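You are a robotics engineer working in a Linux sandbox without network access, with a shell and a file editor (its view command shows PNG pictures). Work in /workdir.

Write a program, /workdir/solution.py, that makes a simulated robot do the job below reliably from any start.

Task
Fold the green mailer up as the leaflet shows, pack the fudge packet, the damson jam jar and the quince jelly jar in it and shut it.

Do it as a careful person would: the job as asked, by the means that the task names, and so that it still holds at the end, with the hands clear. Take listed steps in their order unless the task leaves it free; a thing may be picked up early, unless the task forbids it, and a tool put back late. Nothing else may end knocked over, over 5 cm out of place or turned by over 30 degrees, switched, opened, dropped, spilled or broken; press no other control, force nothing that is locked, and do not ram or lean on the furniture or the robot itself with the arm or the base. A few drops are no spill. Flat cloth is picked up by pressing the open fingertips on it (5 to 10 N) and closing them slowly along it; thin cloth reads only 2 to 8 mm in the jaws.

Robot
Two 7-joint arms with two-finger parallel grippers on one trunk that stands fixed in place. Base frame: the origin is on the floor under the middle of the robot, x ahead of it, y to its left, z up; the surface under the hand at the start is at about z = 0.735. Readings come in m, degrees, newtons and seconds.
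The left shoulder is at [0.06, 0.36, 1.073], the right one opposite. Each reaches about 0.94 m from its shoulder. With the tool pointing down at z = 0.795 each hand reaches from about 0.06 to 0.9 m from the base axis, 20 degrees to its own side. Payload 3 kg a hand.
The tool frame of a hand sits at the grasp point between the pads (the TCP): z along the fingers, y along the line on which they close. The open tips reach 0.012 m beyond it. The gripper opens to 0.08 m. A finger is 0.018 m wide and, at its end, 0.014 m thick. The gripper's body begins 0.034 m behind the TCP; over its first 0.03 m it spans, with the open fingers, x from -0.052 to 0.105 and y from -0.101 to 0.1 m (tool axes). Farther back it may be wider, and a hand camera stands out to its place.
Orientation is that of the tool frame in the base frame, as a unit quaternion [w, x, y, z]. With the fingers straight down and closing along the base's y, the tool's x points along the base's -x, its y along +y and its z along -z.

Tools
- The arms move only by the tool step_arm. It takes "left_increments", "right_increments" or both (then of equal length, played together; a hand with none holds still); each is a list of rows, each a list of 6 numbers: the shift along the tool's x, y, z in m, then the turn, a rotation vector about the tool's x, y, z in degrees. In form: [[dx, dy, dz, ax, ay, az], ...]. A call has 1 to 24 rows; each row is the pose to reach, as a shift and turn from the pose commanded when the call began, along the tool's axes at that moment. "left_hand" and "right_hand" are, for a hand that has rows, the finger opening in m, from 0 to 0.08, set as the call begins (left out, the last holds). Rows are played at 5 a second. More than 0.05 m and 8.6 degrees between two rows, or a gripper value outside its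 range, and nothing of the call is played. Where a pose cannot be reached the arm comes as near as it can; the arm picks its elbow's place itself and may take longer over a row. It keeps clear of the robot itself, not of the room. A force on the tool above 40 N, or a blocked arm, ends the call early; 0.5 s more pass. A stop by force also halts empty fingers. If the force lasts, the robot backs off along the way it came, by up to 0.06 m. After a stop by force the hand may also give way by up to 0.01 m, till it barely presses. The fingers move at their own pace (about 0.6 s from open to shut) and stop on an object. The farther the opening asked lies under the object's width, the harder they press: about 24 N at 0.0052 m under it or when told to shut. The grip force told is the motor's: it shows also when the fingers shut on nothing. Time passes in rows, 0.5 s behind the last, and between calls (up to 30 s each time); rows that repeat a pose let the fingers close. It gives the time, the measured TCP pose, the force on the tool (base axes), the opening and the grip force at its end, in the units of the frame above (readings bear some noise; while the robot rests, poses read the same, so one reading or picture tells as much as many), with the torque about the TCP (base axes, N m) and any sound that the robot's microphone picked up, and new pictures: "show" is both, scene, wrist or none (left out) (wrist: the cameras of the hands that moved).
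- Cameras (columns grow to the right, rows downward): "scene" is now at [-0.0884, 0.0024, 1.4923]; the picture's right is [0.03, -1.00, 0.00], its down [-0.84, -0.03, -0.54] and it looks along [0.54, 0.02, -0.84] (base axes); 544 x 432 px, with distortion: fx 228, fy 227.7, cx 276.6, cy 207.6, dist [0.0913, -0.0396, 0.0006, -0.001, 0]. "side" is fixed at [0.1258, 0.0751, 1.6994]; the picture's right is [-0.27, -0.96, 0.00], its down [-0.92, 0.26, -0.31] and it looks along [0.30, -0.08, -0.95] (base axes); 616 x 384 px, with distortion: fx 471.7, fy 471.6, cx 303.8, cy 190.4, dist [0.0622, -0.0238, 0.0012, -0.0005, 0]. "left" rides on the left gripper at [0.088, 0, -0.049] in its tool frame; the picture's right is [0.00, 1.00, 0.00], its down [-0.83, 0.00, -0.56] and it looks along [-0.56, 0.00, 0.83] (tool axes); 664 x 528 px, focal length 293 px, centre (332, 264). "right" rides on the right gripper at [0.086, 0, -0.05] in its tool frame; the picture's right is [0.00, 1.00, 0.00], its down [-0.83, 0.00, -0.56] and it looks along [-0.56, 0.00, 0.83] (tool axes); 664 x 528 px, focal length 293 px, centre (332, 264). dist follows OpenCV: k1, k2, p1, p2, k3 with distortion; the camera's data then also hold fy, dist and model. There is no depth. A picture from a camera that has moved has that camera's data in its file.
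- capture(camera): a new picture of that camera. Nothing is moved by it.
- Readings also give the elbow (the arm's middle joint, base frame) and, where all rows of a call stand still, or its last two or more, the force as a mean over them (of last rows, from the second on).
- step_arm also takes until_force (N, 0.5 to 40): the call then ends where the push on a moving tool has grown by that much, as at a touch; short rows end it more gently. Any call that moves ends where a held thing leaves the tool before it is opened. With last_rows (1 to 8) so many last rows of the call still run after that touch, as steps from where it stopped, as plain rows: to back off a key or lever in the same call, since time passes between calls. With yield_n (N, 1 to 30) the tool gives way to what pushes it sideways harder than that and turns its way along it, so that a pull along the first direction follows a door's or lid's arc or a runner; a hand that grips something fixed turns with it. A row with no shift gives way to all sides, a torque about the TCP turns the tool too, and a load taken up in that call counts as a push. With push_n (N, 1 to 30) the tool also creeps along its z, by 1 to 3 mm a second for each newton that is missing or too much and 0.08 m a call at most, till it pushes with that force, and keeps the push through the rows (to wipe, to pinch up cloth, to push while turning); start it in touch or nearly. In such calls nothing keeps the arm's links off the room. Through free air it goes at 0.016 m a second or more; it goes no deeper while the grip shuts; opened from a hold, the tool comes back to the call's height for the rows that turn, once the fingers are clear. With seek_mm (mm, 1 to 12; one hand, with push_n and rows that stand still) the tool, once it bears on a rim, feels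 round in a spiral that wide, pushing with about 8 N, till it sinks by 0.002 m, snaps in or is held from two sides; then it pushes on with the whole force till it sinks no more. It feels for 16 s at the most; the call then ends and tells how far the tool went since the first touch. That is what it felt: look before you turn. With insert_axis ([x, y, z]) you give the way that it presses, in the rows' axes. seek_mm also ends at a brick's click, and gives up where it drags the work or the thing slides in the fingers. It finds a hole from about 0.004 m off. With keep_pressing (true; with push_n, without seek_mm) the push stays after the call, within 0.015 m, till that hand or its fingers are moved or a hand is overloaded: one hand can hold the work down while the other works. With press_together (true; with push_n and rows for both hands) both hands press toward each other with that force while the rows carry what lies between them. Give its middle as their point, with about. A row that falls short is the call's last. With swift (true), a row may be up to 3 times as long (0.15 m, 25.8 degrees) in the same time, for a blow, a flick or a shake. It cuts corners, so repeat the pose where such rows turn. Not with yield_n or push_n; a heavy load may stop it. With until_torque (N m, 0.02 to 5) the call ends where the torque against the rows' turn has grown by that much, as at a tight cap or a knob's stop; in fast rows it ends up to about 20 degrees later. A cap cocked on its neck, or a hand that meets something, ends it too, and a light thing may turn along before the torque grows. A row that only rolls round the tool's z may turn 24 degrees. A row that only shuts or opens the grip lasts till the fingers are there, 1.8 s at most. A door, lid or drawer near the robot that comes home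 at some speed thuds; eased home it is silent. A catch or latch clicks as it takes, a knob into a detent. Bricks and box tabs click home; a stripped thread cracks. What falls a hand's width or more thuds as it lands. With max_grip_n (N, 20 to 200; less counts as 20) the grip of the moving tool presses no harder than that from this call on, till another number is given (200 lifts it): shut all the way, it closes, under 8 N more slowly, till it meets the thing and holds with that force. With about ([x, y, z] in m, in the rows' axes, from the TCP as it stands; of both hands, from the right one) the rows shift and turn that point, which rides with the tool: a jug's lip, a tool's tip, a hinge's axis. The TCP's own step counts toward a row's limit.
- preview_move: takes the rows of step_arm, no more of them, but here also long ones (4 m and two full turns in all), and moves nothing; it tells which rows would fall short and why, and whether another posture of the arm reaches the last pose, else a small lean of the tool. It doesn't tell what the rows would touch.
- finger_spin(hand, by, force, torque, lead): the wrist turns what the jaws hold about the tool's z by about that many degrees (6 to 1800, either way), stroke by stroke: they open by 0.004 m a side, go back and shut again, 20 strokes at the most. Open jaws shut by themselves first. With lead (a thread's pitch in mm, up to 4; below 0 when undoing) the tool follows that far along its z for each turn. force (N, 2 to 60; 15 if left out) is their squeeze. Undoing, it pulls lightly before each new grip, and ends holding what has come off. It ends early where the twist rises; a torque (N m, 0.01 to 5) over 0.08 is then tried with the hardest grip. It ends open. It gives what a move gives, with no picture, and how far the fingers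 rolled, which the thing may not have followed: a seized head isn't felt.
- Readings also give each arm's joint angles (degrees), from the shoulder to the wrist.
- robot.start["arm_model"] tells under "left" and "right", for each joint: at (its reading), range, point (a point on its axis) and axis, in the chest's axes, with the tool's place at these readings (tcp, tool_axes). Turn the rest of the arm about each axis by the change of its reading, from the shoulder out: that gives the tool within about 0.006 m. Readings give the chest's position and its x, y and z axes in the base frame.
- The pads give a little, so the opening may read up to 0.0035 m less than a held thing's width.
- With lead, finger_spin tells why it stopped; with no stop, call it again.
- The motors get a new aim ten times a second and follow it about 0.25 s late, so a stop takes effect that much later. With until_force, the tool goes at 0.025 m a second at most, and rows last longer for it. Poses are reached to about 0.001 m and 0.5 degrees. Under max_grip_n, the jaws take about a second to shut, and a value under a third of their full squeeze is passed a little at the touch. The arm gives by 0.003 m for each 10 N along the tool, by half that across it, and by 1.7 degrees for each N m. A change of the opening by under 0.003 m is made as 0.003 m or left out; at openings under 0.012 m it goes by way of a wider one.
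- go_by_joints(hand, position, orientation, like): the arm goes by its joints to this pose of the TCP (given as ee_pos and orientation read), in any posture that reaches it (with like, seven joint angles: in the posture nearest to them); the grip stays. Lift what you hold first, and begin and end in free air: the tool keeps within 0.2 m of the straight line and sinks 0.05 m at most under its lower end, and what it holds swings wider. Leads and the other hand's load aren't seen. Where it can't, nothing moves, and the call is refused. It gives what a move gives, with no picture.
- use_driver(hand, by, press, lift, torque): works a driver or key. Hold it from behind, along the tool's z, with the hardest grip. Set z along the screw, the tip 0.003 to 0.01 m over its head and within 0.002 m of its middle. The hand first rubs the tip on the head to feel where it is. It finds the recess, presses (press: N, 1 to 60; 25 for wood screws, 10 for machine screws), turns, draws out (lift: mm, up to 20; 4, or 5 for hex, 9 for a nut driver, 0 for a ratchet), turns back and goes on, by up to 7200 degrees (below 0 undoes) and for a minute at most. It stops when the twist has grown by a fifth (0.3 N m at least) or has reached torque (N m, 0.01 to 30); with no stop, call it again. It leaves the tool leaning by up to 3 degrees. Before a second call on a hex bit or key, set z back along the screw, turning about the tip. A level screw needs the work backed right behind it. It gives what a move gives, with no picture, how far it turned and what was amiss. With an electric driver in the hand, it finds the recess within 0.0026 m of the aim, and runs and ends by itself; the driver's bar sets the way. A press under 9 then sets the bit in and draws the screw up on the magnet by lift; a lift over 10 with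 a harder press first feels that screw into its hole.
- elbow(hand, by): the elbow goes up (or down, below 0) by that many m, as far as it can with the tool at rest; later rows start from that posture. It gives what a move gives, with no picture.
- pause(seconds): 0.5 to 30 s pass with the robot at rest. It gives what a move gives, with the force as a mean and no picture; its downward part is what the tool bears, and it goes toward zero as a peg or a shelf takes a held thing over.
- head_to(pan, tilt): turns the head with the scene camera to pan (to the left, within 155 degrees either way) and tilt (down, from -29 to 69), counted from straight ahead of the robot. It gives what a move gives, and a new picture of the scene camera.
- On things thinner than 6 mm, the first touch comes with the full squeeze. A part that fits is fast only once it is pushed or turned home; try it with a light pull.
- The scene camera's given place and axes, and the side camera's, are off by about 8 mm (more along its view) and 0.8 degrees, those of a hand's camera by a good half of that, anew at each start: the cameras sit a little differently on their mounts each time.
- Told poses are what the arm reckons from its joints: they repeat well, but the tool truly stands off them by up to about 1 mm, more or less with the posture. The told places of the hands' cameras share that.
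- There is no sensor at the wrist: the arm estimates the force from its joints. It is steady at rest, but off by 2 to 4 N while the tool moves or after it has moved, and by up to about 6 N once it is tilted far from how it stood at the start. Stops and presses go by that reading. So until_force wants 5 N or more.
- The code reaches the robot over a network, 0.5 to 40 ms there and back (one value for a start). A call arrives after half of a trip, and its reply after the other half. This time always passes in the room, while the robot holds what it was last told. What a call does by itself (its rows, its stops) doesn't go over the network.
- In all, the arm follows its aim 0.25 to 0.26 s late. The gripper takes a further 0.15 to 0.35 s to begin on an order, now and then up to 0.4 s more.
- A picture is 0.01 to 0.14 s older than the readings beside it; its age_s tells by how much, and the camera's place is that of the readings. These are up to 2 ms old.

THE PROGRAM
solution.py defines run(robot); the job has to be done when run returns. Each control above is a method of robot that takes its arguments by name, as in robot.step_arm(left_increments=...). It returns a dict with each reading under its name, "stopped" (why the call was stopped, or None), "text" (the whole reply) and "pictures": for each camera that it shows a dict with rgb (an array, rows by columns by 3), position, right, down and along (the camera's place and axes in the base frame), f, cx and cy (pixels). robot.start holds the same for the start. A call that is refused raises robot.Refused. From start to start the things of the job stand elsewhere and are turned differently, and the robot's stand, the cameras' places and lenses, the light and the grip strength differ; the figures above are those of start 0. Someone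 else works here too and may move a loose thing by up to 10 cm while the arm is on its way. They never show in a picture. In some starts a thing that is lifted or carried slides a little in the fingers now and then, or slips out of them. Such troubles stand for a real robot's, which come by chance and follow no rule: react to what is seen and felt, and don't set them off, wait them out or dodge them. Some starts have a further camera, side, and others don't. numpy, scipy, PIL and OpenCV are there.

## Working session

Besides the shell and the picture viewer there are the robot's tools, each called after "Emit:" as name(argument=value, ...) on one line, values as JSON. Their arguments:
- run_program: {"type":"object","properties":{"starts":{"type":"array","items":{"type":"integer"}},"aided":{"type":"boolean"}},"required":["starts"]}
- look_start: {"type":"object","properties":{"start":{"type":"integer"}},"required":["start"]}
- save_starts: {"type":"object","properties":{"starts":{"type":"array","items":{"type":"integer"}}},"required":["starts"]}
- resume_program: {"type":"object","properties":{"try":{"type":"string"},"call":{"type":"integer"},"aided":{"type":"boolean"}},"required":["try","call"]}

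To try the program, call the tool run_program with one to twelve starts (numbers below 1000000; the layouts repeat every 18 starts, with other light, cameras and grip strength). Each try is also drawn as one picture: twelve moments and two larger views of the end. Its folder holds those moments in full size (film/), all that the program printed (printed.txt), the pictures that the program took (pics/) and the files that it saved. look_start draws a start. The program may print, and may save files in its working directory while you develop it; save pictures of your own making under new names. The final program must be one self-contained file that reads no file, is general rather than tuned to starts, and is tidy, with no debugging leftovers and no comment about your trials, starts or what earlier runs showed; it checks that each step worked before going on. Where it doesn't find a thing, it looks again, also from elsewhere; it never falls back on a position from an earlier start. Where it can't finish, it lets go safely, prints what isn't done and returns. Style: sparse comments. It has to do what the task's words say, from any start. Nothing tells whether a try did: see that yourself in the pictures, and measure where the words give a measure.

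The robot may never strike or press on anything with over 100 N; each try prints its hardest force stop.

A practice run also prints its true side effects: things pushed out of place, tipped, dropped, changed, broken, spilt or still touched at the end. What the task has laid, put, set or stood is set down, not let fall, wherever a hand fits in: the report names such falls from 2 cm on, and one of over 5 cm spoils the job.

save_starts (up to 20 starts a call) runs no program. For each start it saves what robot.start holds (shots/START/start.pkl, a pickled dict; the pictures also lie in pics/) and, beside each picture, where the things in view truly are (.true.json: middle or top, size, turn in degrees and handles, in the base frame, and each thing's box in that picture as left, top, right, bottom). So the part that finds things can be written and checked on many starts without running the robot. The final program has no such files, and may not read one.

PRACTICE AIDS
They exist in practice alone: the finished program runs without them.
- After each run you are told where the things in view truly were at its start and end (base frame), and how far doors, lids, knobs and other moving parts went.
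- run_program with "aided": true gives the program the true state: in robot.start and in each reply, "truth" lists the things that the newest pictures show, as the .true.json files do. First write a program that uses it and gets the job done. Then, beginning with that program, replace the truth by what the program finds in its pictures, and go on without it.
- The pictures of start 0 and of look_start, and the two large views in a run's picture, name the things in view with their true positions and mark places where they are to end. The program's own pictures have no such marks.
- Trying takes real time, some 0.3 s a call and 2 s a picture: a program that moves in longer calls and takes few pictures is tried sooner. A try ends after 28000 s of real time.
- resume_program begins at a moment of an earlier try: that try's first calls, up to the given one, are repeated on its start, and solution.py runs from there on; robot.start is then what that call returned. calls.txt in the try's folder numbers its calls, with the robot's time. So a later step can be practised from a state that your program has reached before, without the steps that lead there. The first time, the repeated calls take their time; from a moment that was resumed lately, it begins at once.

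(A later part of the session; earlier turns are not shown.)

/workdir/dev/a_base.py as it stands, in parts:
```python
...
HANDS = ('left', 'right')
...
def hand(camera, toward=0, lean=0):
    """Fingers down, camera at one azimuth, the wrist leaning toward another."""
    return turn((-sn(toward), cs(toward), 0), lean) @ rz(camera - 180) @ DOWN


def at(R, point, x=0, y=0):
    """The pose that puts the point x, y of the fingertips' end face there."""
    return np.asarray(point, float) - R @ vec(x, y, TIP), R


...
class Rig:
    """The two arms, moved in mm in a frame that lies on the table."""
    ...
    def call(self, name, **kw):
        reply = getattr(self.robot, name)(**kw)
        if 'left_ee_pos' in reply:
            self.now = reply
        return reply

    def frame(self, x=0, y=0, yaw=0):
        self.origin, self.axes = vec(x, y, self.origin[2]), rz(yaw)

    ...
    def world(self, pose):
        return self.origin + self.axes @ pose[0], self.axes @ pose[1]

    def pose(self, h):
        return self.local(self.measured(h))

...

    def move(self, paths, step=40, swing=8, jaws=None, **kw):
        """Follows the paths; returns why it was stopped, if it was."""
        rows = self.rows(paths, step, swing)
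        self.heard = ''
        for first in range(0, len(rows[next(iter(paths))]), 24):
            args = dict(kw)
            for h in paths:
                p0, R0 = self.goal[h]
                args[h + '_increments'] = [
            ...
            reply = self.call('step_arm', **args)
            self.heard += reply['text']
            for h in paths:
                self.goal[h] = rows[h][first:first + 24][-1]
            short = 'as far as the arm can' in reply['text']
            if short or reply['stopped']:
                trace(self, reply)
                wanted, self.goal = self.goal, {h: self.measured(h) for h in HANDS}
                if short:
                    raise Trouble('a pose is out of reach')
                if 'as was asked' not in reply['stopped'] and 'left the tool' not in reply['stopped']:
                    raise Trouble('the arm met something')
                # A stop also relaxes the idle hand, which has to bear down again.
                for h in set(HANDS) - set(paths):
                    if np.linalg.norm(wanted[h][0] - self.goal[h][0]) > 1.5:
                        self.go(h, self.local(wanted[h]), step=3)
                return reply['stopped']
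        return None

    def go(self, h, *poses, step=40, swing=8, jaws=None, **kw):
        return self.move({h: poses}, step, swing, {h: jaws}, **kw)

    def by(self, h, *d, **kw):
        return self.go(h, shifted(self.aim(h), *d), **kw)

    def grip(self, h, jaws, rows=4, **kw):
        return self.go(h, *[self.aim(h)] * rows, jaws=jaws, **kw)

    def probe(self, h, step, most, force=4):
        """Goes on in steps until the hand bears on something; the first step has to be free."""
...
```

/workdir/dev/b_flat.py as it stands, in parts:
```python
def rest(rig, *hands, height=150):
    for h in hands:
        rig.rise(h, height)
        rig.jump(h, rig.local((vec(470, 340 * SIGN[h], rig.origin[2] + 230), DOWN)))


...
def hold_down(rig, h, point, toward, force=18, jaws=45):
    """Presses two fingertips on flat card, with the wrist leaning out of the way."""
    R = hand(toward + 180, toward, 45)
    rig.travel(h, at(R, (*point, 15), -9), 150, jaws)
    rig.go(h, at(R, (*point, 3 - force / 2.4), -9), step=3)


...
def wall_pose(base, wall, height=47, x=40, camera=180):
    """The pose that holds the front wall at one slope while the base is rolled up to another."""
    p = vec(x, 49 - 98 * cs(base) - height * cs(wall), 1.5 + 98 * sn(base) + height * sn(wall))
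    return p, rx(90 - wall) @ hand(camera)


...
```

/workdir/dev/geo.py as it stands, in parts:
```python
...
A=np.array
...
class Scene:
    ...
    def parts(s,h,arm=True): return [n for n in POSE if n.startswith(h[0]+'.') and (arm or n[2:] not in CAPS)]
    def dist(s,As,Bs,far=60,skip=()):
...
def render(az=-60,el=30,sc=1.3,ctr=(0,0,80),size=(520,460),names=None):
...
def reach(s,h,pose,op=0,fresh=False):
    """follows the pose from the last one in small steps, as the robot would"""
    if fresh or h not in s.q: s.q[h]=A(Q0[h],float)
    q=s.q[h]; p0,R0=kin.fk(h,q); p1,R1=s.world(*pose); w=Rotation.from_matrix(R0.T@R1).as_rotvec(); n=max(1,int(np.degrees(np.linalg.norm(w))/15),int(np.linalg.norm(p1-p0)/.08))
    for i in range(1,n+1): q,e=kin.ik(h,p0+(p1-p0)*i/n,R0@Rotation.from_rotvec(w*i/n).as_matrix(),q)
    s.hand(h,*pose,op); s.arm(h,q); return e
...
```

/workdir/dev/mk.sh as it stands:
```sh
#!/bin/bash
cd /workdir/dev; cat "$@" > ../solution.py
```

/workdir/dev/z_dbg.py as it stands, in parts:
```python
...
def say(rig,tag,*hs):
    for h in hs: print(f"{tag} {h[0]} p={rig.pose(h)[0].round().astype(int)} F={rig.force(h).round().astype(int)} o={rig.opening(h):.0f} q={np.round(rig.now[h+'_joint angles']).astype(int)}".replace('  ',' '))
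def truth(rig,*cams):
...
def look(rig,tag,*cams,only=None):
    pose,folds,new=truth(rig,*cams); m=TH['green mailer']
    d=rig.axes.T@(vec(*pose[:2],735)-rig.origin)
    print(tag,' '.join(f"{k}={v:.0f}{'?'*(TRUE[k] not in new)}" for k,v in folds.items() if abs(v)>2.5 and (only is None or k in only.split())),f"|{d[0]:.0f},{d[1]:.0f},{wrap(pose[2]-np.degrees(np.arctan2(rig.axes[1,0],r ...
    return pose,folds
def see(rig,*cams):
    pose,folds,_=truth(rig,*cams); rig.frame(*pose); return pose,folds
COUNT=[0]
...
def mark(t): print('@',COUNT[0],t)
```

Emit:
resume_program(try="042_start4", call=34, aided=true)

```text
start 4: the program crashed; ended at 105 s after 45 calls; force stops 0; side effects: treat fudge broken; treat box front is still touched; treat box lid is still touched; picture: runs/055_start4/film.png
truly, at the start (base frame, m): green mailer middle [0.458, 0.042, 0.736], turned 40.0 degrees; fudge packet middle [0.344, -0.242, 0.744], turned 117.0 degrees; green mailer inside top [0.455, 0.046, 0.738], turned 40.0 degrees; damson jam jar middle [0.414, 0.286, 0.755], turned -87.0 degrees; quince jelly jar middle [0.563, 0.285, 0.755], turned -8.0 degrees; green mailer left front ear middle [0.424, -0.088, 0.736], turned to -0.0 degrees (shut 90.0, open 0.0); green mailer left outer wall middle [0.363, -0.036, 0.736], turned to -0.0 degrees (shut 90.0, open 0.0); green mailer left wall top middle [0.336, -0.058, 0.736], turned to -0.0 degrees (shut 90.0, open 0.0); green mailer left inner wall middle [0.31, -0.079, 0.736], turned to -0.0 degrees (shut 90.0, open 0.0); green mailer front wall middle [0.509, -0.019, 0.736], turned to 0.0 degrees (shut 90.0, open 0.0); green mailer right inner wall middle [0.605, 0.164, 0.736], turned to -0.0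 degrees (shut 90.0, open 0.0); green mailer left back ear middle [0.324, 0.034, 0.736], turned to 0.0 degrees (shut 90.0, open 0.0); green mailer right wall top middle [0.579, 0.143, 0.736], turned to -0.0 degrees (shut 90.0, open 0.0); green mailer right lid wing middle [0.435, 0.23, 0.736], turned to 0.0 degrees (shut 90.0, open 0.0); green mailer right back ear middle [0.491, 0.173, 0.736], turned to 0.0 degrees (shut 90.0, open 0.0); green mailer back wall middle [0.406, 0.105, 0.736], turned to -0.0 degrees (shut 90.0, open 0.0)
truly, at the end (base frame, m): green mailer middle [0.481, -0.005, 0.785], turned 3.0 degrees; fudge packet middle [0.42, -0.44, 0.744], turned -180.0 degrees; green mailer inside top [0.481, -0.003, 0.781], turned 3.0 degrees; damson jam jar middle [0.381, 0.47, 0.755], turned -87.0 degrees; quince jelly jar middle [0.5, 0.47, 0.755], turned -8.0 degrees; green mailer lid middle [0.476, 0.11, 0.736], turned to -0.0 degrees (shut 90.0, open 0.0); green mailer front wall middle [0.482, -0.012, 0.865], turned to 0.2 degrees (shut 90.0, open 0.0); green mailer tuck flap middle [0.473, 0.185, 0.737], turned to 1.2 degrees (shut 90.0, open 0.0); green mailer right front ear middle [0.59, -0.007, 0.864], turned to 0.0 degrees (shut 90.0, open 0.0); green mailer right lid wing middle [0.579, 0.114, 0.737], turned to 0.1 degrees (shut 90.0, open 0.0); green mailer back wall middle [0.48, 0.031, 0.736], turned to 85.0 degrees (shut 90.0, open 0.0); green mailer left lid wing middle [0.374, 0.105, 0.737], turned to 0.1 degrees (shut 90.0, open 0.0); green mailer right outer wall middle [0.604, 0.001, 0.785], turned to 0.8 degrees (shut 90.0, open 0.0); green mailer right wall top middle [0.639, 0.003, 0.785], turned to -0.0 degrees (shut 90.0, open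 0.0); green mailer left front ear middle [0.373, -0.016, 0.864], turned to 0.0 degrees (shut 90.0, open 0.0); green mailer right back ear middle [0.589, 0.034, 0.737], turned to 0.1 degrees (shut 90.0, open 0.0)
truly, parts that move: green mailer left front ear turns from 90 (shut) to 0 (open) degrees: -0 at the start, -0 to -0 on the way, 0 at the end; green mailer left outer wall turns from 90 (shut) to 0 (open) degrees: -0 at the start, -0 to 0.8 on the way, 0.8 at the end; green mailer left wall top turns from 90 (shut) to 0 (open) degrees: -0 at the start, -0 to -0 on the way, -0 at the end; green mailer left inner wall turns from 90 (shut) to 0 (open) degrees: -0 at the start, -0 to -0 on the way, -0 at the end; green mailer front wall turns from 90 (shut) to 0 (open) degrees: 0 at the start, 0 to 9.6 on the way, 0.2 at the end; green mailer right inner wall turns from 90 (shut) to 0 (open) degrees: -0 at the start, -0 to -0 on the way, -0 at the end; green mailer left back ear turns from 90 (shut) to 0 (open) degrees: 0 at the start, 0 to 0.1 on the way, 0.1 at the end; green mailer right wall top turns from 90 (shut) to 0 (open) degrees: -0 at the start, -0 to -0 on the way, -0 at the end
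@ 38 held
   probe 1.0   probe 2.9   probe 7.7   probe -0.3   probe -1.5   probe 1.8   probe 7.3-0.14650887505231935
set back=9 |1,1,0.2 t9
@ 55 lifted
under back=31 |1,12,-0.2 t31
under r p=[ 40 -47 103] F=[1 2 1] o=80 q=[ 15 21  7 132 76 38 -47]
2.7
grip r p=[ 41 -47 104] F=[2 2 1] o=3 q=[ 15 21  7 131 76 38 -47]
grip back=46 |0,25,-0.6 t46
@ 61 grasped
@ 66 hold2
b60 r p=[ 40 -26 128] F=[3 1 0] o=3 q=[ 22 18  6 132 62 31 -30]
    front=7 back=36 lid=14 |-1,38,-1.7 t50
b90 r p=[ 40 44 149] F=[-2 -1 1] o=3 q=[ 46 20 -9 123 13 35 24]
    back=70 lid=13 |-1,83,-6.3 t83
@ 72 up
   probe 0.6   probe 1.6   probe 2.2   probe 2.7   probe 3.1   probe 6.1Traceback (most recent call last):
  File "<frozen runpy>", line 203, in _run_module_as_main
  File "<frozen runpy>", line 88, in _run_code
  File "solution.py", line 389, in run
    print(rig.probe('right',(0,0,-2.5),6,7)); say(rig,'felt',*HANDS); look(rig,'   ','right','scene'); mark('felt')
          ~~~~~~~~~^^^^^^^^^^^^^^^^^^^^^^^^
  File "solution.py", line 202, in probe
    raise Trouble('nothing was felt where it should be')
<run_path>.Trouble: nothing was felt where it should be
```

```bash
cd /workdir/dev; cat >> b_flat.py <<'E'


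def roll(rig, height, *slopes):
    """Carries the held front wall through these pairs of base and wall slopes."""
    path = [wall_pose(*(np.array(a) + t * np.subtract(b, a)), height)
            for a, b in zip(slopes, slopes[1:]) for t in np.linspace(0, 1, 9)[1:]]
    rig.go('right', *path, step=10, swing=5)


def crease_back(rig):
    """Rolls the base up over the lid, and returns how high up the front wall is held."""
    _, y, z = rig.pose('right')[0]
    height = np.hypot(49 - y, z - 1.5) - 98
    roll(rig, height, (47, 48), (74, 72), (44, 48))
    look(rig,'74','right','scene')
    rig.by('left', 0, 0, 20, step=10)
    hold_down(rig, 'left', (5, 195), 90, 15, 70)
    look(rig,'hold2','right','scene')
    roll(rig, height, (44, 48), (92, 86))
    height = rig.probe('right', (0, 0, -2.5), 9, 7)[2] - 99.5
    print('height',height); look(rig,'92','right','scene')
    roll(rig, height, (92, 86), (122, 104))
    say(rig,'122',*HANDS); look(rig,'122','right','scene')
    roll(rig, height, (122, 104), (70, 70))
    return height
E
cat > m4.py <<'E'
def run(robot):
    rig=Rig(robot); COUNT[0]=61
    rig.frame(483,-57,2.3); rig.goal['left']=rig.world(at(hand(270,90,45),(20,80,3-17/2.4),-9))
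    h=crease_back(rig); mark('creased')
    rig.grip('right',60); look(rig,'set','right','scene'); rig.grip('right',0)
    roll(rig,h,(70,70),(122,104)); rig.call('pause',seconds=30); say(rig,'30s','right'); roll(rig,h,(122,104),(70,70))
    rig.grip('right',60); look(rig,'set2','right','scene'); rig.call('pause',seconds=30); look(rig,'set3','right','scene'); rig.grip('right',0); mark('again')
    rig.by('left',0,0,20,step=10); rig.by('left',0,100,100); rest(rig,'left')
    roll(rig,h+4,(70,70),(30,85),(0,92)); look(rig,'down','right','scene')
    h=rig.probe('right',(0,0,-2.5),9,8)[2]-1.5; print(h); look(rig,'down','right','scene')
    roll(rig,h,(0,92),(0,106)); say(rig,'106','right'); look(rig,'106','right','scene'); roll(rig,h,(0,106),(0,75)); rig.grip('right',40); look(rig,'rel','right','scene'); mark('end')
E
./mk.sh a_base.py z_dbg.py b_flat.py m4.py
```

```text
(no output)
```

Emit:
resume_program(try="055_start4", call=61, aided=true)

```text
start 4: the program crashed; ended at 108 s after 17 calls; force stops 0; side effects: treat fudge broken; treat box front is still touched; treat box lid is still touched; picture: runs/056_start4/film.png
truly, at the start (base frame, m): green mailer middle [0.458, 0.042, 0.736], turned 40.0 degrees; fudge packet middle [0.344, -0.242, 0.744], turned 117.0 degrees; green mailer inside top [0.455, 0.046, 0.738], turned 40.0 degrees; damson jam jar middle [0.414, 0.286, 0.755], turned -87.0 degrees; quince jelly jar middle [0.563, 0.285, 0.755], turned -8.0 degrees; green mailer left front ear middle [0.424, -0.088, 0.736], turned to -0.0 degrees (shut 90.0, open 0.0); green mailer left outer wall middle [0.363, -0.036, 0.736], turned to -0.0 degrees (shut 90.0, open 0.0); green mailer left wall top middle [0.336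, -0.058, 0.736], turned to -0.0 degrees (shut 90.0, open 0.0); green mailer left inner wall middle [0.31, -0.079, 0.736], turned to -0.0 degrees (shut 90.0, open 0.0); green mailer front wall middle [0.509, -0.019, 0.736], turned to 0.0 degrees (shut 90.0, open 0.0); green mailer right inner wall middle [0.605, 0.164, 0.736], turned to -0.0 degrees (shut 90.0, open 0.0); green mailer left back ear middle [0.324, 0.034, 0.736], turned to 0.0 degrees (shut 90.0, open 0.0); green mailer right wall top middle [0.579, 0.143, 0.736], turned to -0.0 degrees (shut 90.0, open 0.0); green mailer right lid wing middle [0.435, 0.23, 0.736], turned to 0.0 degrees (shut 90.0, open 0.0); green mailer right back ear middle [0.491, 0.173, 0.736], turned to 0.0 degrees (shut 90.0, open 0.0); green mailer back wall middle [0.406, 0.105, 0.736], turned to -0.0 degrees (shut 90.0, open 0.0)
truly, at the end (base frame, m): green mailer middle [0.481, 0.011, 0.783], turned 2.0 degrees; fudge packet middle [0.42, -0.44, 0.744], turned -180.0 degrees; green mailer inside top [0.481, 0.011, 0.779], turned 2.0 degrees; damson jam jar middle [0.381, 0.47, 0.755], turned -87.0 degrees; quince jelly jar middle [0.5, 0.47, 0.755], turned -8.0 degrees; green mailer lid middle [0.477, 0.104, 0.736], turned to 0.6 degrees (shut 90.0, open 0.0); green mailer front wall middle [0.48, 0.035, 0.859], turned to -11.1 degrees (shut 90.0, open 0.0); green mailer tuck flap middle [0.474, 0.179, 0.736], turned to 0.1 degrees (shut 90.0, open 0.0); green mailer right front ear middle [0.589, 0.039, 0.858], turned to 0.0 degrees (shut 90.0, open 0.0); green mailer right lid wing middle [0.58, 0.107, 0.737], turned to 0.4 degrees (shut 90.0, open 0.0); green mailer left lid wing middle [0.375, 0.1, 0.737], turned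 to 0.1 degrees (shut 90.0, open 0.0); green mailer back wall middle [0.48, 0.025, 0.737], turned to 110.7 degrees (shut 90.0, open 0.0); green mailer right outer wall middle [0.603, 0.017, 0.783], turned to 1.1 degrees (shut 90.0, open 0.0); green mailer right wall top middle [0.638, 0.018, 0.782], turned to -0.0 degrees (shut 90.0, open 0.0); green mailer left front ear middle [0.371, 0.03, 0.858], turned to 0.0 degrees (shut 90.0, open 0.0); green mailer right back ear middle [0.589, 0.028, 0.737], turned to 0.3 degrees (shut 90.0, open 0.0)
truly, parts that move: green mailer left front ear turns from 90 (shut) to 0 (open) degrees: -0 at the start, -0 to -0 on the way, 0 at the end; green mailer left outer wall turns from 90 (shut) to 0 (open) degrees: -0 at the start, -0 to 0.8 on the way, 0.8 at the end; green mailer left wall top turns from 90 (shut) to 0 (open) degrees: -0 at the start, -0 to -0 on the way, -0 at the end; green mailer left inner wall turns from 90 (shut) to 0 (open) degrees: -0 at the start, -0 to -0 on the way, -0 at the end; green mailer front wall turns from 90 (shut) to 0 (open) degrees: 0 at the start, -11.1 to 9.6 on the way, -11.1 at the end; green mailer right inner wall turns from 90 (shut) to 0 (open) degrees: -0 at the start, -0 to -0 on the way, -0 at the end; green mailer left back ear turns from 90 (shut) to 0 (open) degrees: 0 at the start, 0 to 0.1 on the way, 0.1 at the end; green mailer right wall top turns from 90 (shut) to 0 (open) degrees: -0 at the start, -0 to -0 on the way, -0 at the end
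74 front=4 back=44 |0,23,-0.8 t44
hold2 front=4 back=42 |-0,26,-1.7 t44
   probe 4.4   probe 8.4height 42.0
92 front=-5 back=92 |1,93,-9.0 t92
  MSG right hand out of reach, approached as far as the arm can: row 7 (row 7: the arm would meet the other arm; short by 0.003 m and 1.0 degrees)
  l p=[ 5 198 18] F=[-6 1 22] o=70 q=[ 17 30  2 135 95 41 21]
  r p=[ 40 94 135] F=[ 3 -2 5] o=3 q=[ 55 29 -13 109  0 48 41]
Traceback (most recent call last):
  File "solution.py", line 407, in run
    h=crease_back(rig); mark('creased')
  File "solution.py", line 400, in crease_back
    roll(rig, height, (92, 86), (122, 104))
    ~~~~^^^^^^^^^^^^^^^^^^^^^^^^^^^^^^^^^^^
  File "solution.py", line 385, in roll
    rig.go('right', *path, step=10, swing=5)
    ~~~~~~^^^^^^^^^^^^^^^^^^^^^^^^^^^^^^^^^^
  File "solution.py", line 184, in go
    return self.move({h: poses}, step, swing, {h: jaws}, **kw)
           ~~~~~~~~~^^^^^^^^^^^^^^^^^^^^^^^^^^^^^^^^^^^^^^^^^^
  File "solution.py", line 173, in move
    raise Trouble('a pose is out of reach')
<run_path>.Trouble: a pose is out of reach
```

```bash
cd /workdir/dev; cat > t8.py <<'E'
from geo import *
exec(open('b_flat.py').read())
s=Scene(.483,-.057,2.3)
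for hx,hy in((5,198),(-30,198)):
  s.q['left']=A([17,30,2,135,95,41,21.]); reach(s,'left',at(hand(270,90,45),(hx,hy,3),-9),70)
  s.q['right']=A([55,29,-13,109,0,48,41.])
  for b,w in((114,100),(122,104),(126,108)):
    reach(s,'right',wall_pose(b,w,42),3); print(hx,b,s.dist(s.parts('left'),s.parts('right'),120))
E
python3 t8.py
```

```text
5 114 (5.1, 'l.cam', 'r.body')
5 122 (-1.8, 'l.cam', 'r.body')
5 126 (-3.3, 'l.cam', 'r.body')
-30 114 (20.2, 'l.l6', 'r.body')
-30 122 (13.9, 'l.l6', 'r.body')
-30 126 (14.0, 'l.l6', 'r.body')
```

```bash
cd /workdir/dev; sed -i "s/hold_down(rig, 'left', (5, 195), 90, 15, 70)/hold_down(rig, 'left', (-30, 195), 90, 15, 70)/; /look(rig,'74'/d; /look(rig,'hold2'/d" b_flat.py; ./mk.sh a_base.py z_dbg.py b_flat.py m4.py
```

```text
(no output)
```

Emit:
resume_program(try="055_start4", call=61, aided=true)

```text
start 4: the program crashed; ended at 108 s after 13 calls; force stops 0; side effects: treat fudge broken; treat box front is still touched; treat box lid is still touched; picture: runs/057_start4/film.png
truly, at the start (base frame, m): green mailer middle [0.458, 0.042, 0.736], turned 40.0 degrees; fudge packet middle [0.344, -0.242, 0.744], turned 117.0 degrees; green mailer inside top [0.455, 0.046, 0.738], turned 40.0 degrees; damson jam jar middle [0.414, 0.286, 0.755], turned -87.0 degrees; quince jelly jar middle [0.563, 0.285, 0.755], turned -8.0 degrees; green mailer left front ear middle [0.424, -0.088, 0.736], turned to -0.0 degrees (shut 90.0, open 0.0); green mailer left outer wall middle [0.363, -0.036, 0.736], turned to -0.0 degrees (shut 90.0, open 0.0); green mailer left wall top middle [0.336, -0.058, 0.736], turned to -0.0 degrees (shut 90.0, open 0.0); green mailer left inner wall middle [0.31,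 -0.079, 0.736], turned to -0.0 degrees (shut 90.0, open 0.0); green mailer front wall middle [0.509, -0.019, 0.736], turned to 0.0 degrees (shut 90.0, open 0.0); green mailer right inner wall middle [0.605, 0.164, 0.736], turned to -0.0 degrees (shut 90.0, open 0.0); green mailer left back ear middle [0.324, 0.034, 0.736], turned to 0.0 degrees (shut 90.0, open 0.0); green mailer right wall top middle [0.579, 0.143, 0.736], turned to -0.0 degrees (shut 90.0, open 0.0); green mailer right lid wing middle [0.435, 0.23, 0.736], turned to 0.0 degrees (shut 90.0, open 0.0); green mailer right back ear middle [0.491, 0.173, 0.736], turned to 0.0 degrees (shut 90.0, open 0.0); green mailer back wall middle [0.406, 0.105, 0.736], turned to -0.0 degrees (shut 90.0, open 0.0)
truly, at the end (base frame, m): green mailer middle [0.48, 0.011, 0.783], turned 2.0 degrees; fudge packet middle [0.42, -0.44, 0.744], turned -180.0 degrees; green mailer inside top [0.48, 0.011, 0.779], turned 2.0 degrees; damson jam jar middle [0.381, 0.47, 0.755], turned -87.0 degrees; quince jelly jar middle [0.5, 0.47, 0.755], turned -8.0 degrees; green mailer front wall middle [0.479, 0.034, 0.859], turned to -11.0 degrees (shut 90.0, open 0.0); green mailer lid middle [0.477, 0.104, 0.736], turned to 0.6 degrees (shut 90.0, open 0.0); green mailer tuck flap middle [0.474, 0.179, 0.736], turned to 0.1 degrees (shut 90.0, open 0.0); green mailer right front ear middle [0.588, 0.038, 0.858], turned to 0.0 degrees (shut 90.0, open 0.0); green mailer left lid wing middle [0.374, 0.099, 0.737], turned to 0.1 degrees (shut 90.0, open 0.0); green mailer back wall middle [0.48, 0.025, 0.737], turned to 110.5 degrees (shut 90.0, open 0.0); green mailer right outer wall middle [0.603, 0.016, 0.783], turned to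 1.0 degrees (shut 90.0, open 0.0); green mailer right lid wing middle [0.579, 0.107, 0.737], turned to 0.1 degrees (shut 90.0, open 0.0); green mailer left back ear middle [0.371, 0.019, 0.737], turned to 0.1 degrees (shut 90.0, open 0.0); green mailer right wall top middle [0.638, 0.018, 0.782], turned to -0.0 degrees (shut 90.0, open 0.0); green mailer left front ear middle [0.371, 0.03, 0.858], turned to 0.0 degrees (shut 90.0, open 0.0)
truly, parts that move: green mailer left front ear turns from 90 (shut) to 0 (open) degrees: -0 at the start, -0 to -0 on the way, 0 at the end; green mailer left outer wall turns from 90 (shut) to 0 (open) degrees: -0 at the start, -0 to 1 on the way, 1 at the end; green mailer left wall top turns from 90 (shut) to 0 (open) degrees: -0 at the start, -0 to -0 on the way, -0 at the end; green mailer left inner wall turns from 90 (shut) to 0 (open) degrees: -0 at the start, -0 to -0 on the way, -0 at the end; green mailer front wall turns from 90 (shut) to 0 (open) degrees: 0 at the start, -11 to 4.1 on the way, -11 at the end; green mailer right inner wall turns from 90 (shut) to 0 (open) degrees: -0 at the start, -0 to -0 on the way, -0 at the end; green mailer left back ear turns from 90 (shut) to 0 (open) degrees: 0 at the start, 0 to 0.1 on the way, 0.1 at the end; green mailer right wall top turns from 90 (shut) to 0 (open) degrees: -0 at the start, -0 to -0 on the way, -0 at the end
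   probe 4.0   probe 10.0height 41.799999999999955
92 front=-5 back=92 |0,88,-2.0 t92
  MSG right hand out of reach, approached as far as the arm can: row 7 (row 7: the arm would meet the other arm; short by 0.004 m and 1.0 degrees)
  l p=[-31 197 18] F=[-4 1 20] o=69 q=[ 21 27  0 140 100 42 17]
  r p=[ 40 93 135] F=[ 1 -1 6] o=3 q=[ 55 29 -13 110  0 48 41]
Traceback (most recent call last):
  File "solution.py", line 405, in run
    h=crease_back(rig); mark('creased')
  File "solution.py", line 398, in crease_back
    roll(rig, height, (92, 86), (122, 104))
    ~~~~^^^^^^^^^^^^^^^^^^^^^^^^^^^^^^^^^^^
  File "solution.py", line 385, in roll
    rig.go('right', *path, step=10, swing=5)
    ~~~~~~^^^^^^^^^^^^^^^^^^^^^^^^^^^^^^^^^^
  File "solution.py", line 184, in go
    return self.move({h: poses}, step, swing, {h: jaws}, **kw)
           ~~~~~~~~~^^^^^^^^^^^^^^^^^^^^^^^^^^^^^^^^^^^^^^^^^^
  File "solution.py", line 173, in move
    raise Trouble('a pose is out of reach')
<run_path>.Trouble: a pose is out of reach
```

```bash
cd /workdir/dev; cat > t8.py <<'E'
from geo import *
exec(open('b_flat.py').read())
s=Scene(.483,-.057,2.3)
s.q['left']=A([21,27,0,140,100,42,17.]); reach(s,'left',at(hand(270,90,45),(-30,198,3),-9),70)
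s.q['right']=A([55,29,-13,109,0,48,41.]); reach(s,'right',wall_pose(114,100,42),3)
for a in s.parts('left'):
    d=s.dist([a],s.parts('right'),45)
    if d[1]: print(d)
cv2.imwrite('/tmp/a.png',np.hstack([render(0,5,.7,(0,100,250)),render(-90,85,.7,(0,100,200))]))
E
python3 t8.py
```

```text
(34.2, 'l.cam', 'r.body')
(42.3, 'l.arm', 'r.body')
(20.2, 'l.l6', 'r.body')
(27.0, 'l.l5d', 'r.body')
```

View /tmp/a.png

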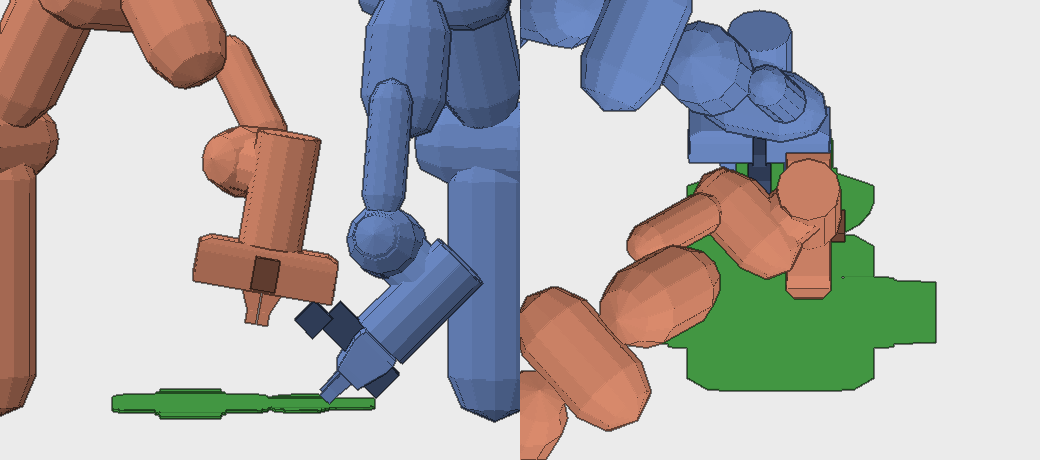

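```bash
cd /workdir/dev; sed -i "s/def move(self, paths, step=40, swing=8, jaws=None, \*\*kw):/def move(self, paths, step=40, swing=8, jaws=None, strict=True, **kw):/; s/                if short:\$/                if short and strict:/" a_base.py; python3 - <<'E'
s=open('a_base.py').read()
s=s.replace("if 'as was asked' not in reply['stopped'] and 'left the tool' not in reply['stopped']:","if reply['stopped'] and 'as was asked' not in reply['stopped'] and 'left the tool' not in reply['stopped']:").replace("                return reply['stopped']\n","                return reply['stopped'] or 'short'\n")
open('a_base.py','w').write(s)
s=open('b_flat.py').read()
s=s.replace("def roll(rig, height, *slopes):","def roll(rig, height, *slopes, **kw):").replace("rig.go('right', *path, step=10, swing=5)","rig.go('right', *path, step=10, swing=5, **kw)")
s=s.replace("(92, 86), (122, 104))","(92, 86), (118, 100), strict=False)").replace("roll(rig, height, (122, 104), (70, 70))","roll(rig, height, (108, 95), (70, 70))").replace("(-30, 195)","(-45, 198)")
open('b_flat.py','w').write(s)
s=open('m4.py').read()
s=s.replace("(70,70),(122,104))","(70,70),(118,100),strict=False)").replace("(122,104),(70,70)","(108,95),(70,70)")
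open('m4.py','w').write(s)
E
./mk.sh a_base.py z_dbg.py b_flat.py m4.py
```

```text
(no output)
```

Emit:
resume_program(try="055_start4", call=61, aided=true)

```text
start 4: the program ran to its end; ended at 208 s after 50 calls; force stops 0; side effects: treat fudge broken; picture: runs/058_start4/film.png
truly, at the start (base frame, m): green mailer middle [0.458, 0.042, 0.736], turned 40.0 degrees; fudge packet middle [0.344, -0.242, 0.744], turned 117.0 degrees; green mailer inside top [0.455, 0.046, 0.738], turned 40.0 degrees; damson jam jar middle [0.414, 0.286, 0.755], turned -87.0 degrees; quince jelly jar middle [0.563, 0.285, 0.755], turned -8.0 degrees; green mailer left front ear middle [0.424, -0.088, 0.736], turned to -0.0 degrees (shut 90.0, open 0.0); green mailer left outer wall middle [0.363, -0.036, 0.736], turned to -0.0 degrees (shut 90.0, open 0.0); green mailer left wall top middle [0.336, -0.058, 0.736], turned to -0.0 degrees (shut 90.0, open 0.0); green mailer left inner wall middle [0.31, -0.079, 0.736], turned to -0.0 degrees (shut 90.0, open 0.0); green mailer front wall middle [0.509, -0.019, 0.736], turned to 0.0 degrees (shut 90.0, open 0.0); green mailer right inner wall middle [0.605, 0.164, 0.736], turned to -0.0 degrees (shut 90.0, open 0.0); green mailer left back ear middle [0.324, 0.034, 0.736], turned to 0.0 degrees (shut 90.0, open 0.0); green mailer right wall top middle [0.579, 0.143, 0.736], turned to -0.0 degrees (shut 90.0, open 0.0); green mailer right lid wing middle [0.435, 0.23, 0.736], turned to 0.0 degrees (shut 90.0, open 0.0); green mailer right back ear middle [0.491, 0.173, 0.736], turned to 0.0 degrees (shut 90.0, open 0.0); green mailer back wall middle [0.406, 0.105, 0.736], turned to -0.0 degrees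 (shut 90.0, open 0.0)
truly, at the end (base frame, m): green mailer middle [0.482, -0.055, 0.736], turned 2.0 degrees; fudge packet middle [0.42, -0.44, 0.744], turned -180.0 degrees; green mailer inside top [0.482, -0.051, 0.738], turned 2.0 degrees; damson jam jar middle [0.381, 0.47, 0.755], turned -87.0 degrees; quince jelly jar middle [0.5, 0.47, 0.755], turned -8.0 degrees; green mailer front wall middle [0.485, -0.122, 0.762], turned to 54.7 degrees (shut 90.0, open 0.0); green mailer right front ear middle [0.594, -0.117, 0.761], turned to 0.0 degrees (shut 90.0, open 0.0); green mailer right outer wall middle [0.605, -0.051, 0.737], turned to 0.4 degrees (shut 90.0, open 0.0); green mailer back wall middle [0.48, 0.01, 0.764], turned to 59.0 degrees (shut 90.0, open 0.0); green mailer right wall top middle [0.64, -0.049, 0.737], turned to -0.0 degrees (shut 90.0, open 0.0); green mailer right back ear middle [0.589, 0.013, 0.762], turned to 0.1 degrees (shut 90.0, open 0.0); green mailer left front ear middle [0.376, -0.125, 0.761], turned to 0.0 degrees (shut 90.0, open 0.0); green mailer right inner wall middle [0.674, -0.048, 0.737], turned to -0.0 degrees (shut 90.0, open 0.0); green mailer left outer wall middle [0.36, -0.06, 0.737], turned to 0.1 degrees (shut 90.0, open 0.0); green mailer lid middle [0.479, 0.051, 0.831], turned to 0.2 degrees (shut 90.0, open 0.0); green mailer right lid wing middle [0.581, 0.054, 0.831], turned to 0.1 degrees (shut 90.0, open 0.0)
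truly, parts that move: green mailer left front ear turns from 90 (shut) to 0 (open) degrees: -0 at the start, -0 to -0 on the way, 0 at the end; green mailer left outer wall turns from 90 (shut) to 0 (open) degrees: -0 at the start, -0.3 to 1 on the way, 0.1 at the end; green mailer left wall top turns from 90 (shut) to 0 (open) degrees: -0 at the start, -0 to -0 on the way, -0 at the end; green mailer left inner wall turns from 90 (shut) to 0 (open) degrees: -0 at the start, -0 to -0 on the way, -0 at the end; green mailer front wall turns from 90 (shut) to 0 (open) degrees: 0 at the start, -14.4 to 104.9 on the way, 54.7 at the end; green mailer right inner wall turns from 90 (shut) to 0 (open) degrees: -0 at the start, -0 to -0 on the way, -0 at the end; green mailer left back ear turns from 90 (shut) to 0 (open) degrees: 0 at the start, 0 to 0.1 on the way, 0.1 at the end; green mailer right wall top turns from 90 (shut) to 0 (open) degrees: -0 at the start, -0 to -0 on the way, -0 at the end
   probe 2.8   probe 8.9height 41.69999999999993
92 front=-5 back=92 |0,88,-2.1 t92
122 l p=[-45 199 18] F=[-3 1 18] o=69 q=[ 21 26  0 143 102 42 15]
122 r p=[ 40 103 131] F=[ 1 -2 8] o=3 q=[ 56 31 -14 107 -1 50 42]
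122 front=-14 back=116 |2,112,-9.8 t116
@ 77 creased
set back=58 |-0,41,-0.8 t58
30s r p=[ 40 102 130] F=[ 2 -2 5] o=3 q=[ 57 31 -14 107 -1 50 42]
set2 back=66 |-0,52,-1.1 t66
set3 back=65 |-0,51,-1.1 t66
@ 91 again
down front=88 back=58 |-0,3,-0.2 t3
   probe 0.1   probe 5.9   probe 11.641.40000000000009
down front=91 back=58 |1,2,-0.1 
106 r p=[ 40 -37 42] F=[ 1 -1 2] o=3 q=[ 57 34 -23 123 -1 34 35]
106 front=105 back=59 |0,2,-0.2 
rel front=55 back=59 |-0,2,-0.2 
@ 111 end
```

```bash
cd /workdir/dev; cat > m4.py <<'E'
def run(robot):
    rig=Rig(robot); COUNT[0]=111
    see(rig,'right','scene'); h=41.4
    def f(): return truth(rig,'right')[1]['front']
    for t in (0,0,0,30,30,0):
        rig.grip('right',0); roll(rig,h,(0,75),(0,106)); a=f()
        if t: rig.call('pause',seconds=t)
        roll(rig,h,(0,106),(0,75)); rig.grip('right',60); b=f(); rig.call('pause',seconds=10); print(t,a,b,f())
    look(rig,'end','right','scene')
E
./mk.sh a_base.py z_dbg.py b_flat.py m4.py
```

```text
(no output)
```

Emit:
resume_program(try="058_start4", call=111, aided=true)

```text
start 4: the program ran to its end; ended at 381 s after 54 calls; force stops 0; side effects: treat fudge broken; picture: runs/059_start4/film.png
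truly, at the start (base frame, m): green mailer middle [0.458, 0.042, 0.736], turned 40.0 degrees; fudge packet middle [0.344, -0.242, 0.744], turned 117.0 degrees; green mailer inside top [0.455, 0.046, 0.738], turned 40.0 degrees; damson jam jar middle [0.414, 0.286, 0.755], turned -87.0 degrees; quince jelly jar middle [0.563, 0.285, 0.755], turned -8.0 degrees; green mailer left front ear middle [0.424, -0.088, 0.736], turned to -0.0 degrees (shut 90.0, open 0.0); green mailer left outer wall middle [0.363, -0.036, 0.736], turned to -0.0 degrees (shut 90.0, open 0.0); green mailer left wall top middle [0.336, -0.058, 0.736], turned to -0.0 degrees (shut 90.0, open 0.0); green mailer left inner wall middle [0.31, -0.079, 0.736], turned to -0.0 degrees (shut 90.0, open 0.0); green mailer front wall middle [0.509, -0.019, 0.736], turned to 0.0 degrees (shut 90.0, open 0.0); green mailer right inner wall middle [0.605, 0.164, 0.736], turned to -0.0 degrees (shut 90.0, open 0.0); green mailer left back ear middle [0.324, 0.034, 0.736], turned to 0.0 degrees (shut 90.0, open 0.0); green mailer right wall top middle [0.579, 0.143, 0.736], turned to -0.0 degrees (shut 90.0, open 0.0); green mailer right lid wing middle [0.435, 0.23, 0.736], turned to 0.0 degrees (shut 90.0, open 0.0); green mailer right back ear middle [0.491, 0.173, 0.736], turned to 0.0 degrees (shut 90.0, open 0.0); green mailer back wall middle [0.406, 0.105, 0.736], turned to -0.0 degrees (shut 90.0, open 0.0)
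truly, at the end (base frame, m): green mailer middle [0.483, -0.055, 0.736], turned 2.0 degrees; fudge packet middle [0.42, -0.44, 0.744], turned -180.0 degrees; green mailer inside top [0.483, -0.051, 0.738], turned 2.0 degrees; damson jam jar middle [0.381, 0.47, 0.755], turned -87.0 degrees; quince jelly jar middle [0.5, 0.47, 0.755], turned -8.0 degrees; green mailer front wall middle [0.486, -0.119, 0.764], turned to 61.6 degrees (shut 90.0, open 0.0); green mailer right front ear middle [0.594, -0.114, 0.763], turned to 0.0 degrees (shut 90.0, open 0.0); green mailer right outer wall middle [0.606, -0.05, 0.737], turned to 0.1 degrees (shut 90.0, open 0.0); green mailer back wall middle [0.481, 0.01, 0.764], turned to 58.9 degrees (shut 90.0, open 0.0); green mailer right wall top middle [0.64, -0.049, 0.737], turned to -0.0 degrees (shut 90.0, open 0.0); green mailer right back ear middle [0.589, 0.014, 0.762], turned to 0.1 degrees (shut 90.0, open 0.0); green mailer left front ear middle [0.377, -0.123, 0.763], turned to 0.0 degrees (shut 90.0, open 0.0); green mailer right inner wall middle [0.674, -0.048, 0.737], turned to -0.0 degrees (shut 90.0, open 0.0); green mailer left outer wall middle [0.361, -0.06, 0.737], turned to 0.1 degrees (shut 90.0, open 0.0); green mailer lid middle [0.479, 0.051, 0.831], turned to -0.3 degrees (shut 90.0, open 0.0); green mailer right lid wing middle [0.581, 0.055, 0.831], turned to 0.1 degrees (shut 90.0, open 0.0)
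truly, parts that move: green mailer left front ear turns from 90 (shut) to 0 (open) degrees: -0 at the start, -0 to -0 on the way, 0 at the end; green mailer left outer wall turns from 90 (shut) to 0 (open) degrees: -0 at the start, -0.3 to 1 on the way, 0.1 at the end; green mailer left wall top turns from 90 (shut) to 0 (open) degrees: -0 at the start, -0 to -0 on the way, -0 at the end; green mailer left inner wall turns from 90 (shut) to 0 (open) degrees: -0 at the start, -0 to -0 on the way, -0 at the end; green mailer front wall turns from 90 (shut) to 0 (open) degrees: 0 at the start, -14.4 to 105.4 on the way, 61.6 at the end; green mailer right inner wall turns from 90 (shut) to 0 (open) degrees: -0 at the start, -0 to -0 on the way, -0 at the end; green mailer left back ear turns from 90 (shut) to 0 (open) degrees: 0 at the start, 0 to 0.1 on the way, 0.1 at the end; green mailer right wall top turns from 90 (shut) to 0 (open) degrees: -0 at the start, -0.1 to -0 on the way, -0 at the end
0 105.4 56.4 56.4
0 105.4 57.5 57.5
0 105.2 58.4 58.4
30 105.3 61.6 61.6
30 105.1 61.6 61.6
0 105.1 61.6 61.6
end front=62 back=59 |1,-0,0.2
```

```bash
cd /workdir/runs; for r in $(ls -d 0[23]*_start* 04[01]*); do echo "== $r $(wc -l < $r/printed.txt) $(grep -c -i click $r/printed.txt)"; done | tr '\n' ' '; echo; cat ../dev/e11.py | cut -c1-240; cat ../dev/e12.py | cut -c1-240
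```

```text
== 020_start13 29 0 == 021_start13 4 0 == 022_start13 14 0 == 023_start13 7 0 == 024_start13 13 0 == 025_start13 15 0 == 026_start13 26 0 == 027_start13 23 0 == 028_start13 24 0 == 029_start13 14 0 == 030_start13 13 0 == 031_start13 18 1 == 032_start13 17 0 == 033_start13 6 0 == 034_start13 10 0 == 035_start13 13 1 == 036_start13 12 0 == 037_start13 11 0 == 038_start13 11 1 == 039_start13 15 0 == 040_start13 23 0 == 041_start13 36 0 
def tab(b,n='L'):
    a=b.ang(); o=a['out'+n]; t=o+a['top'+n]; i=t+a['in'+n]
    return f"tabX={90.83+63.02*cs(o)+6.78*cs(t)+63.9*cs(i):.2f} z={1.5+63.02*sn(o)+6.78*sn(t)+63.9*sn(i):.2f} top={a['top'+n]} out={o} front={a['front']} c={(b.M.T@(A(b.th['green mailer']['centre'])-b.c)*1000).round()} {b.th['green mailer']
def run(robot):
    b=Bot(robot); b.c=A([.507,-.044,.735]); b.M=rz(86.5); b.brave=1
    R=hand(90); X=-86.3
    def st(t): b.note(robot.capture(camera='right')); print(t,tab(b),b.pose('right')[0].round(1),b.F('right').round(1),b.last['right_opening'],b.last['right_grip_force'])
    b.go('right',[([X,0,25+TIP],R)]*5,op=14); st('14')
    w=9
    while w<26:
        w+=2; o=b.go('right',[([X,0,25+TIP],hand(90+w))],da=1)
        if o['right_grip_force']>4.5: break
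    st(w)
    b.grip('left',40); b.by('left',[30,0,80]); st('H off')
    b.go('right',[([X,0,15+TIP],hand(90+w))],ds=1); st('press')
    for i in range(3):
        o=b.go('right',[([X,0,15+TIP],R)],da=1)
        if not o['stopped']: break
    st('untwist')
    for x,z in((X+1,12),(X+2.5,10),(X+4,8)):
        o=b.go('right',[([x,0,z+TIP],R)],ds=.5); st('in')
        if 'click' in o['text']: break
    b.by('right',[0,0,10]); b.grip('right',30); b.go('right',[([-87,0,100],R)],ds=10); st('off')
def tab(b,n='L'):
    a=b.ang()
    return f"{a['out'+n]} {a['top'+n]} {a['in'+n]} front={a['front']} tilt={b.th['green mailer']['tilt']}"
def run(robot):
    b=Bot(robot); b.c=A([.507,-.044,.735]); b.M=rz(86.5); b.brave=1
    R=hand(90); X=-86.3
    def wall(a,x=65,lean=20,h=45,up=0):
        R=rx(90-a)@hand(0,0,lean); return on('front',{'front':a},x,-49-h)+[0,0,up],R
    def st(t): b.note(robot.capture(camera='right')); print(t,tab(b),b.F('left').round(),b.F('right').round())
    for op,xi,z in ((32,-70,28),(44,-62,33),(56,-52,40),(70,-42,50)):
        b.go('right',[([xi-op/2,0,z+TIP],R)]*5,op=op); st(f'## {op}')
        b.grip('left',45); st(' free'); b.grip('left',0)
        for a in (76,70,62,76,82,91):
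            b.go('left',[wall(a)],ds=1,da=1); st(f' {a}')
        b.grip('left',45); st(' free'); b.grip('left',0)
```

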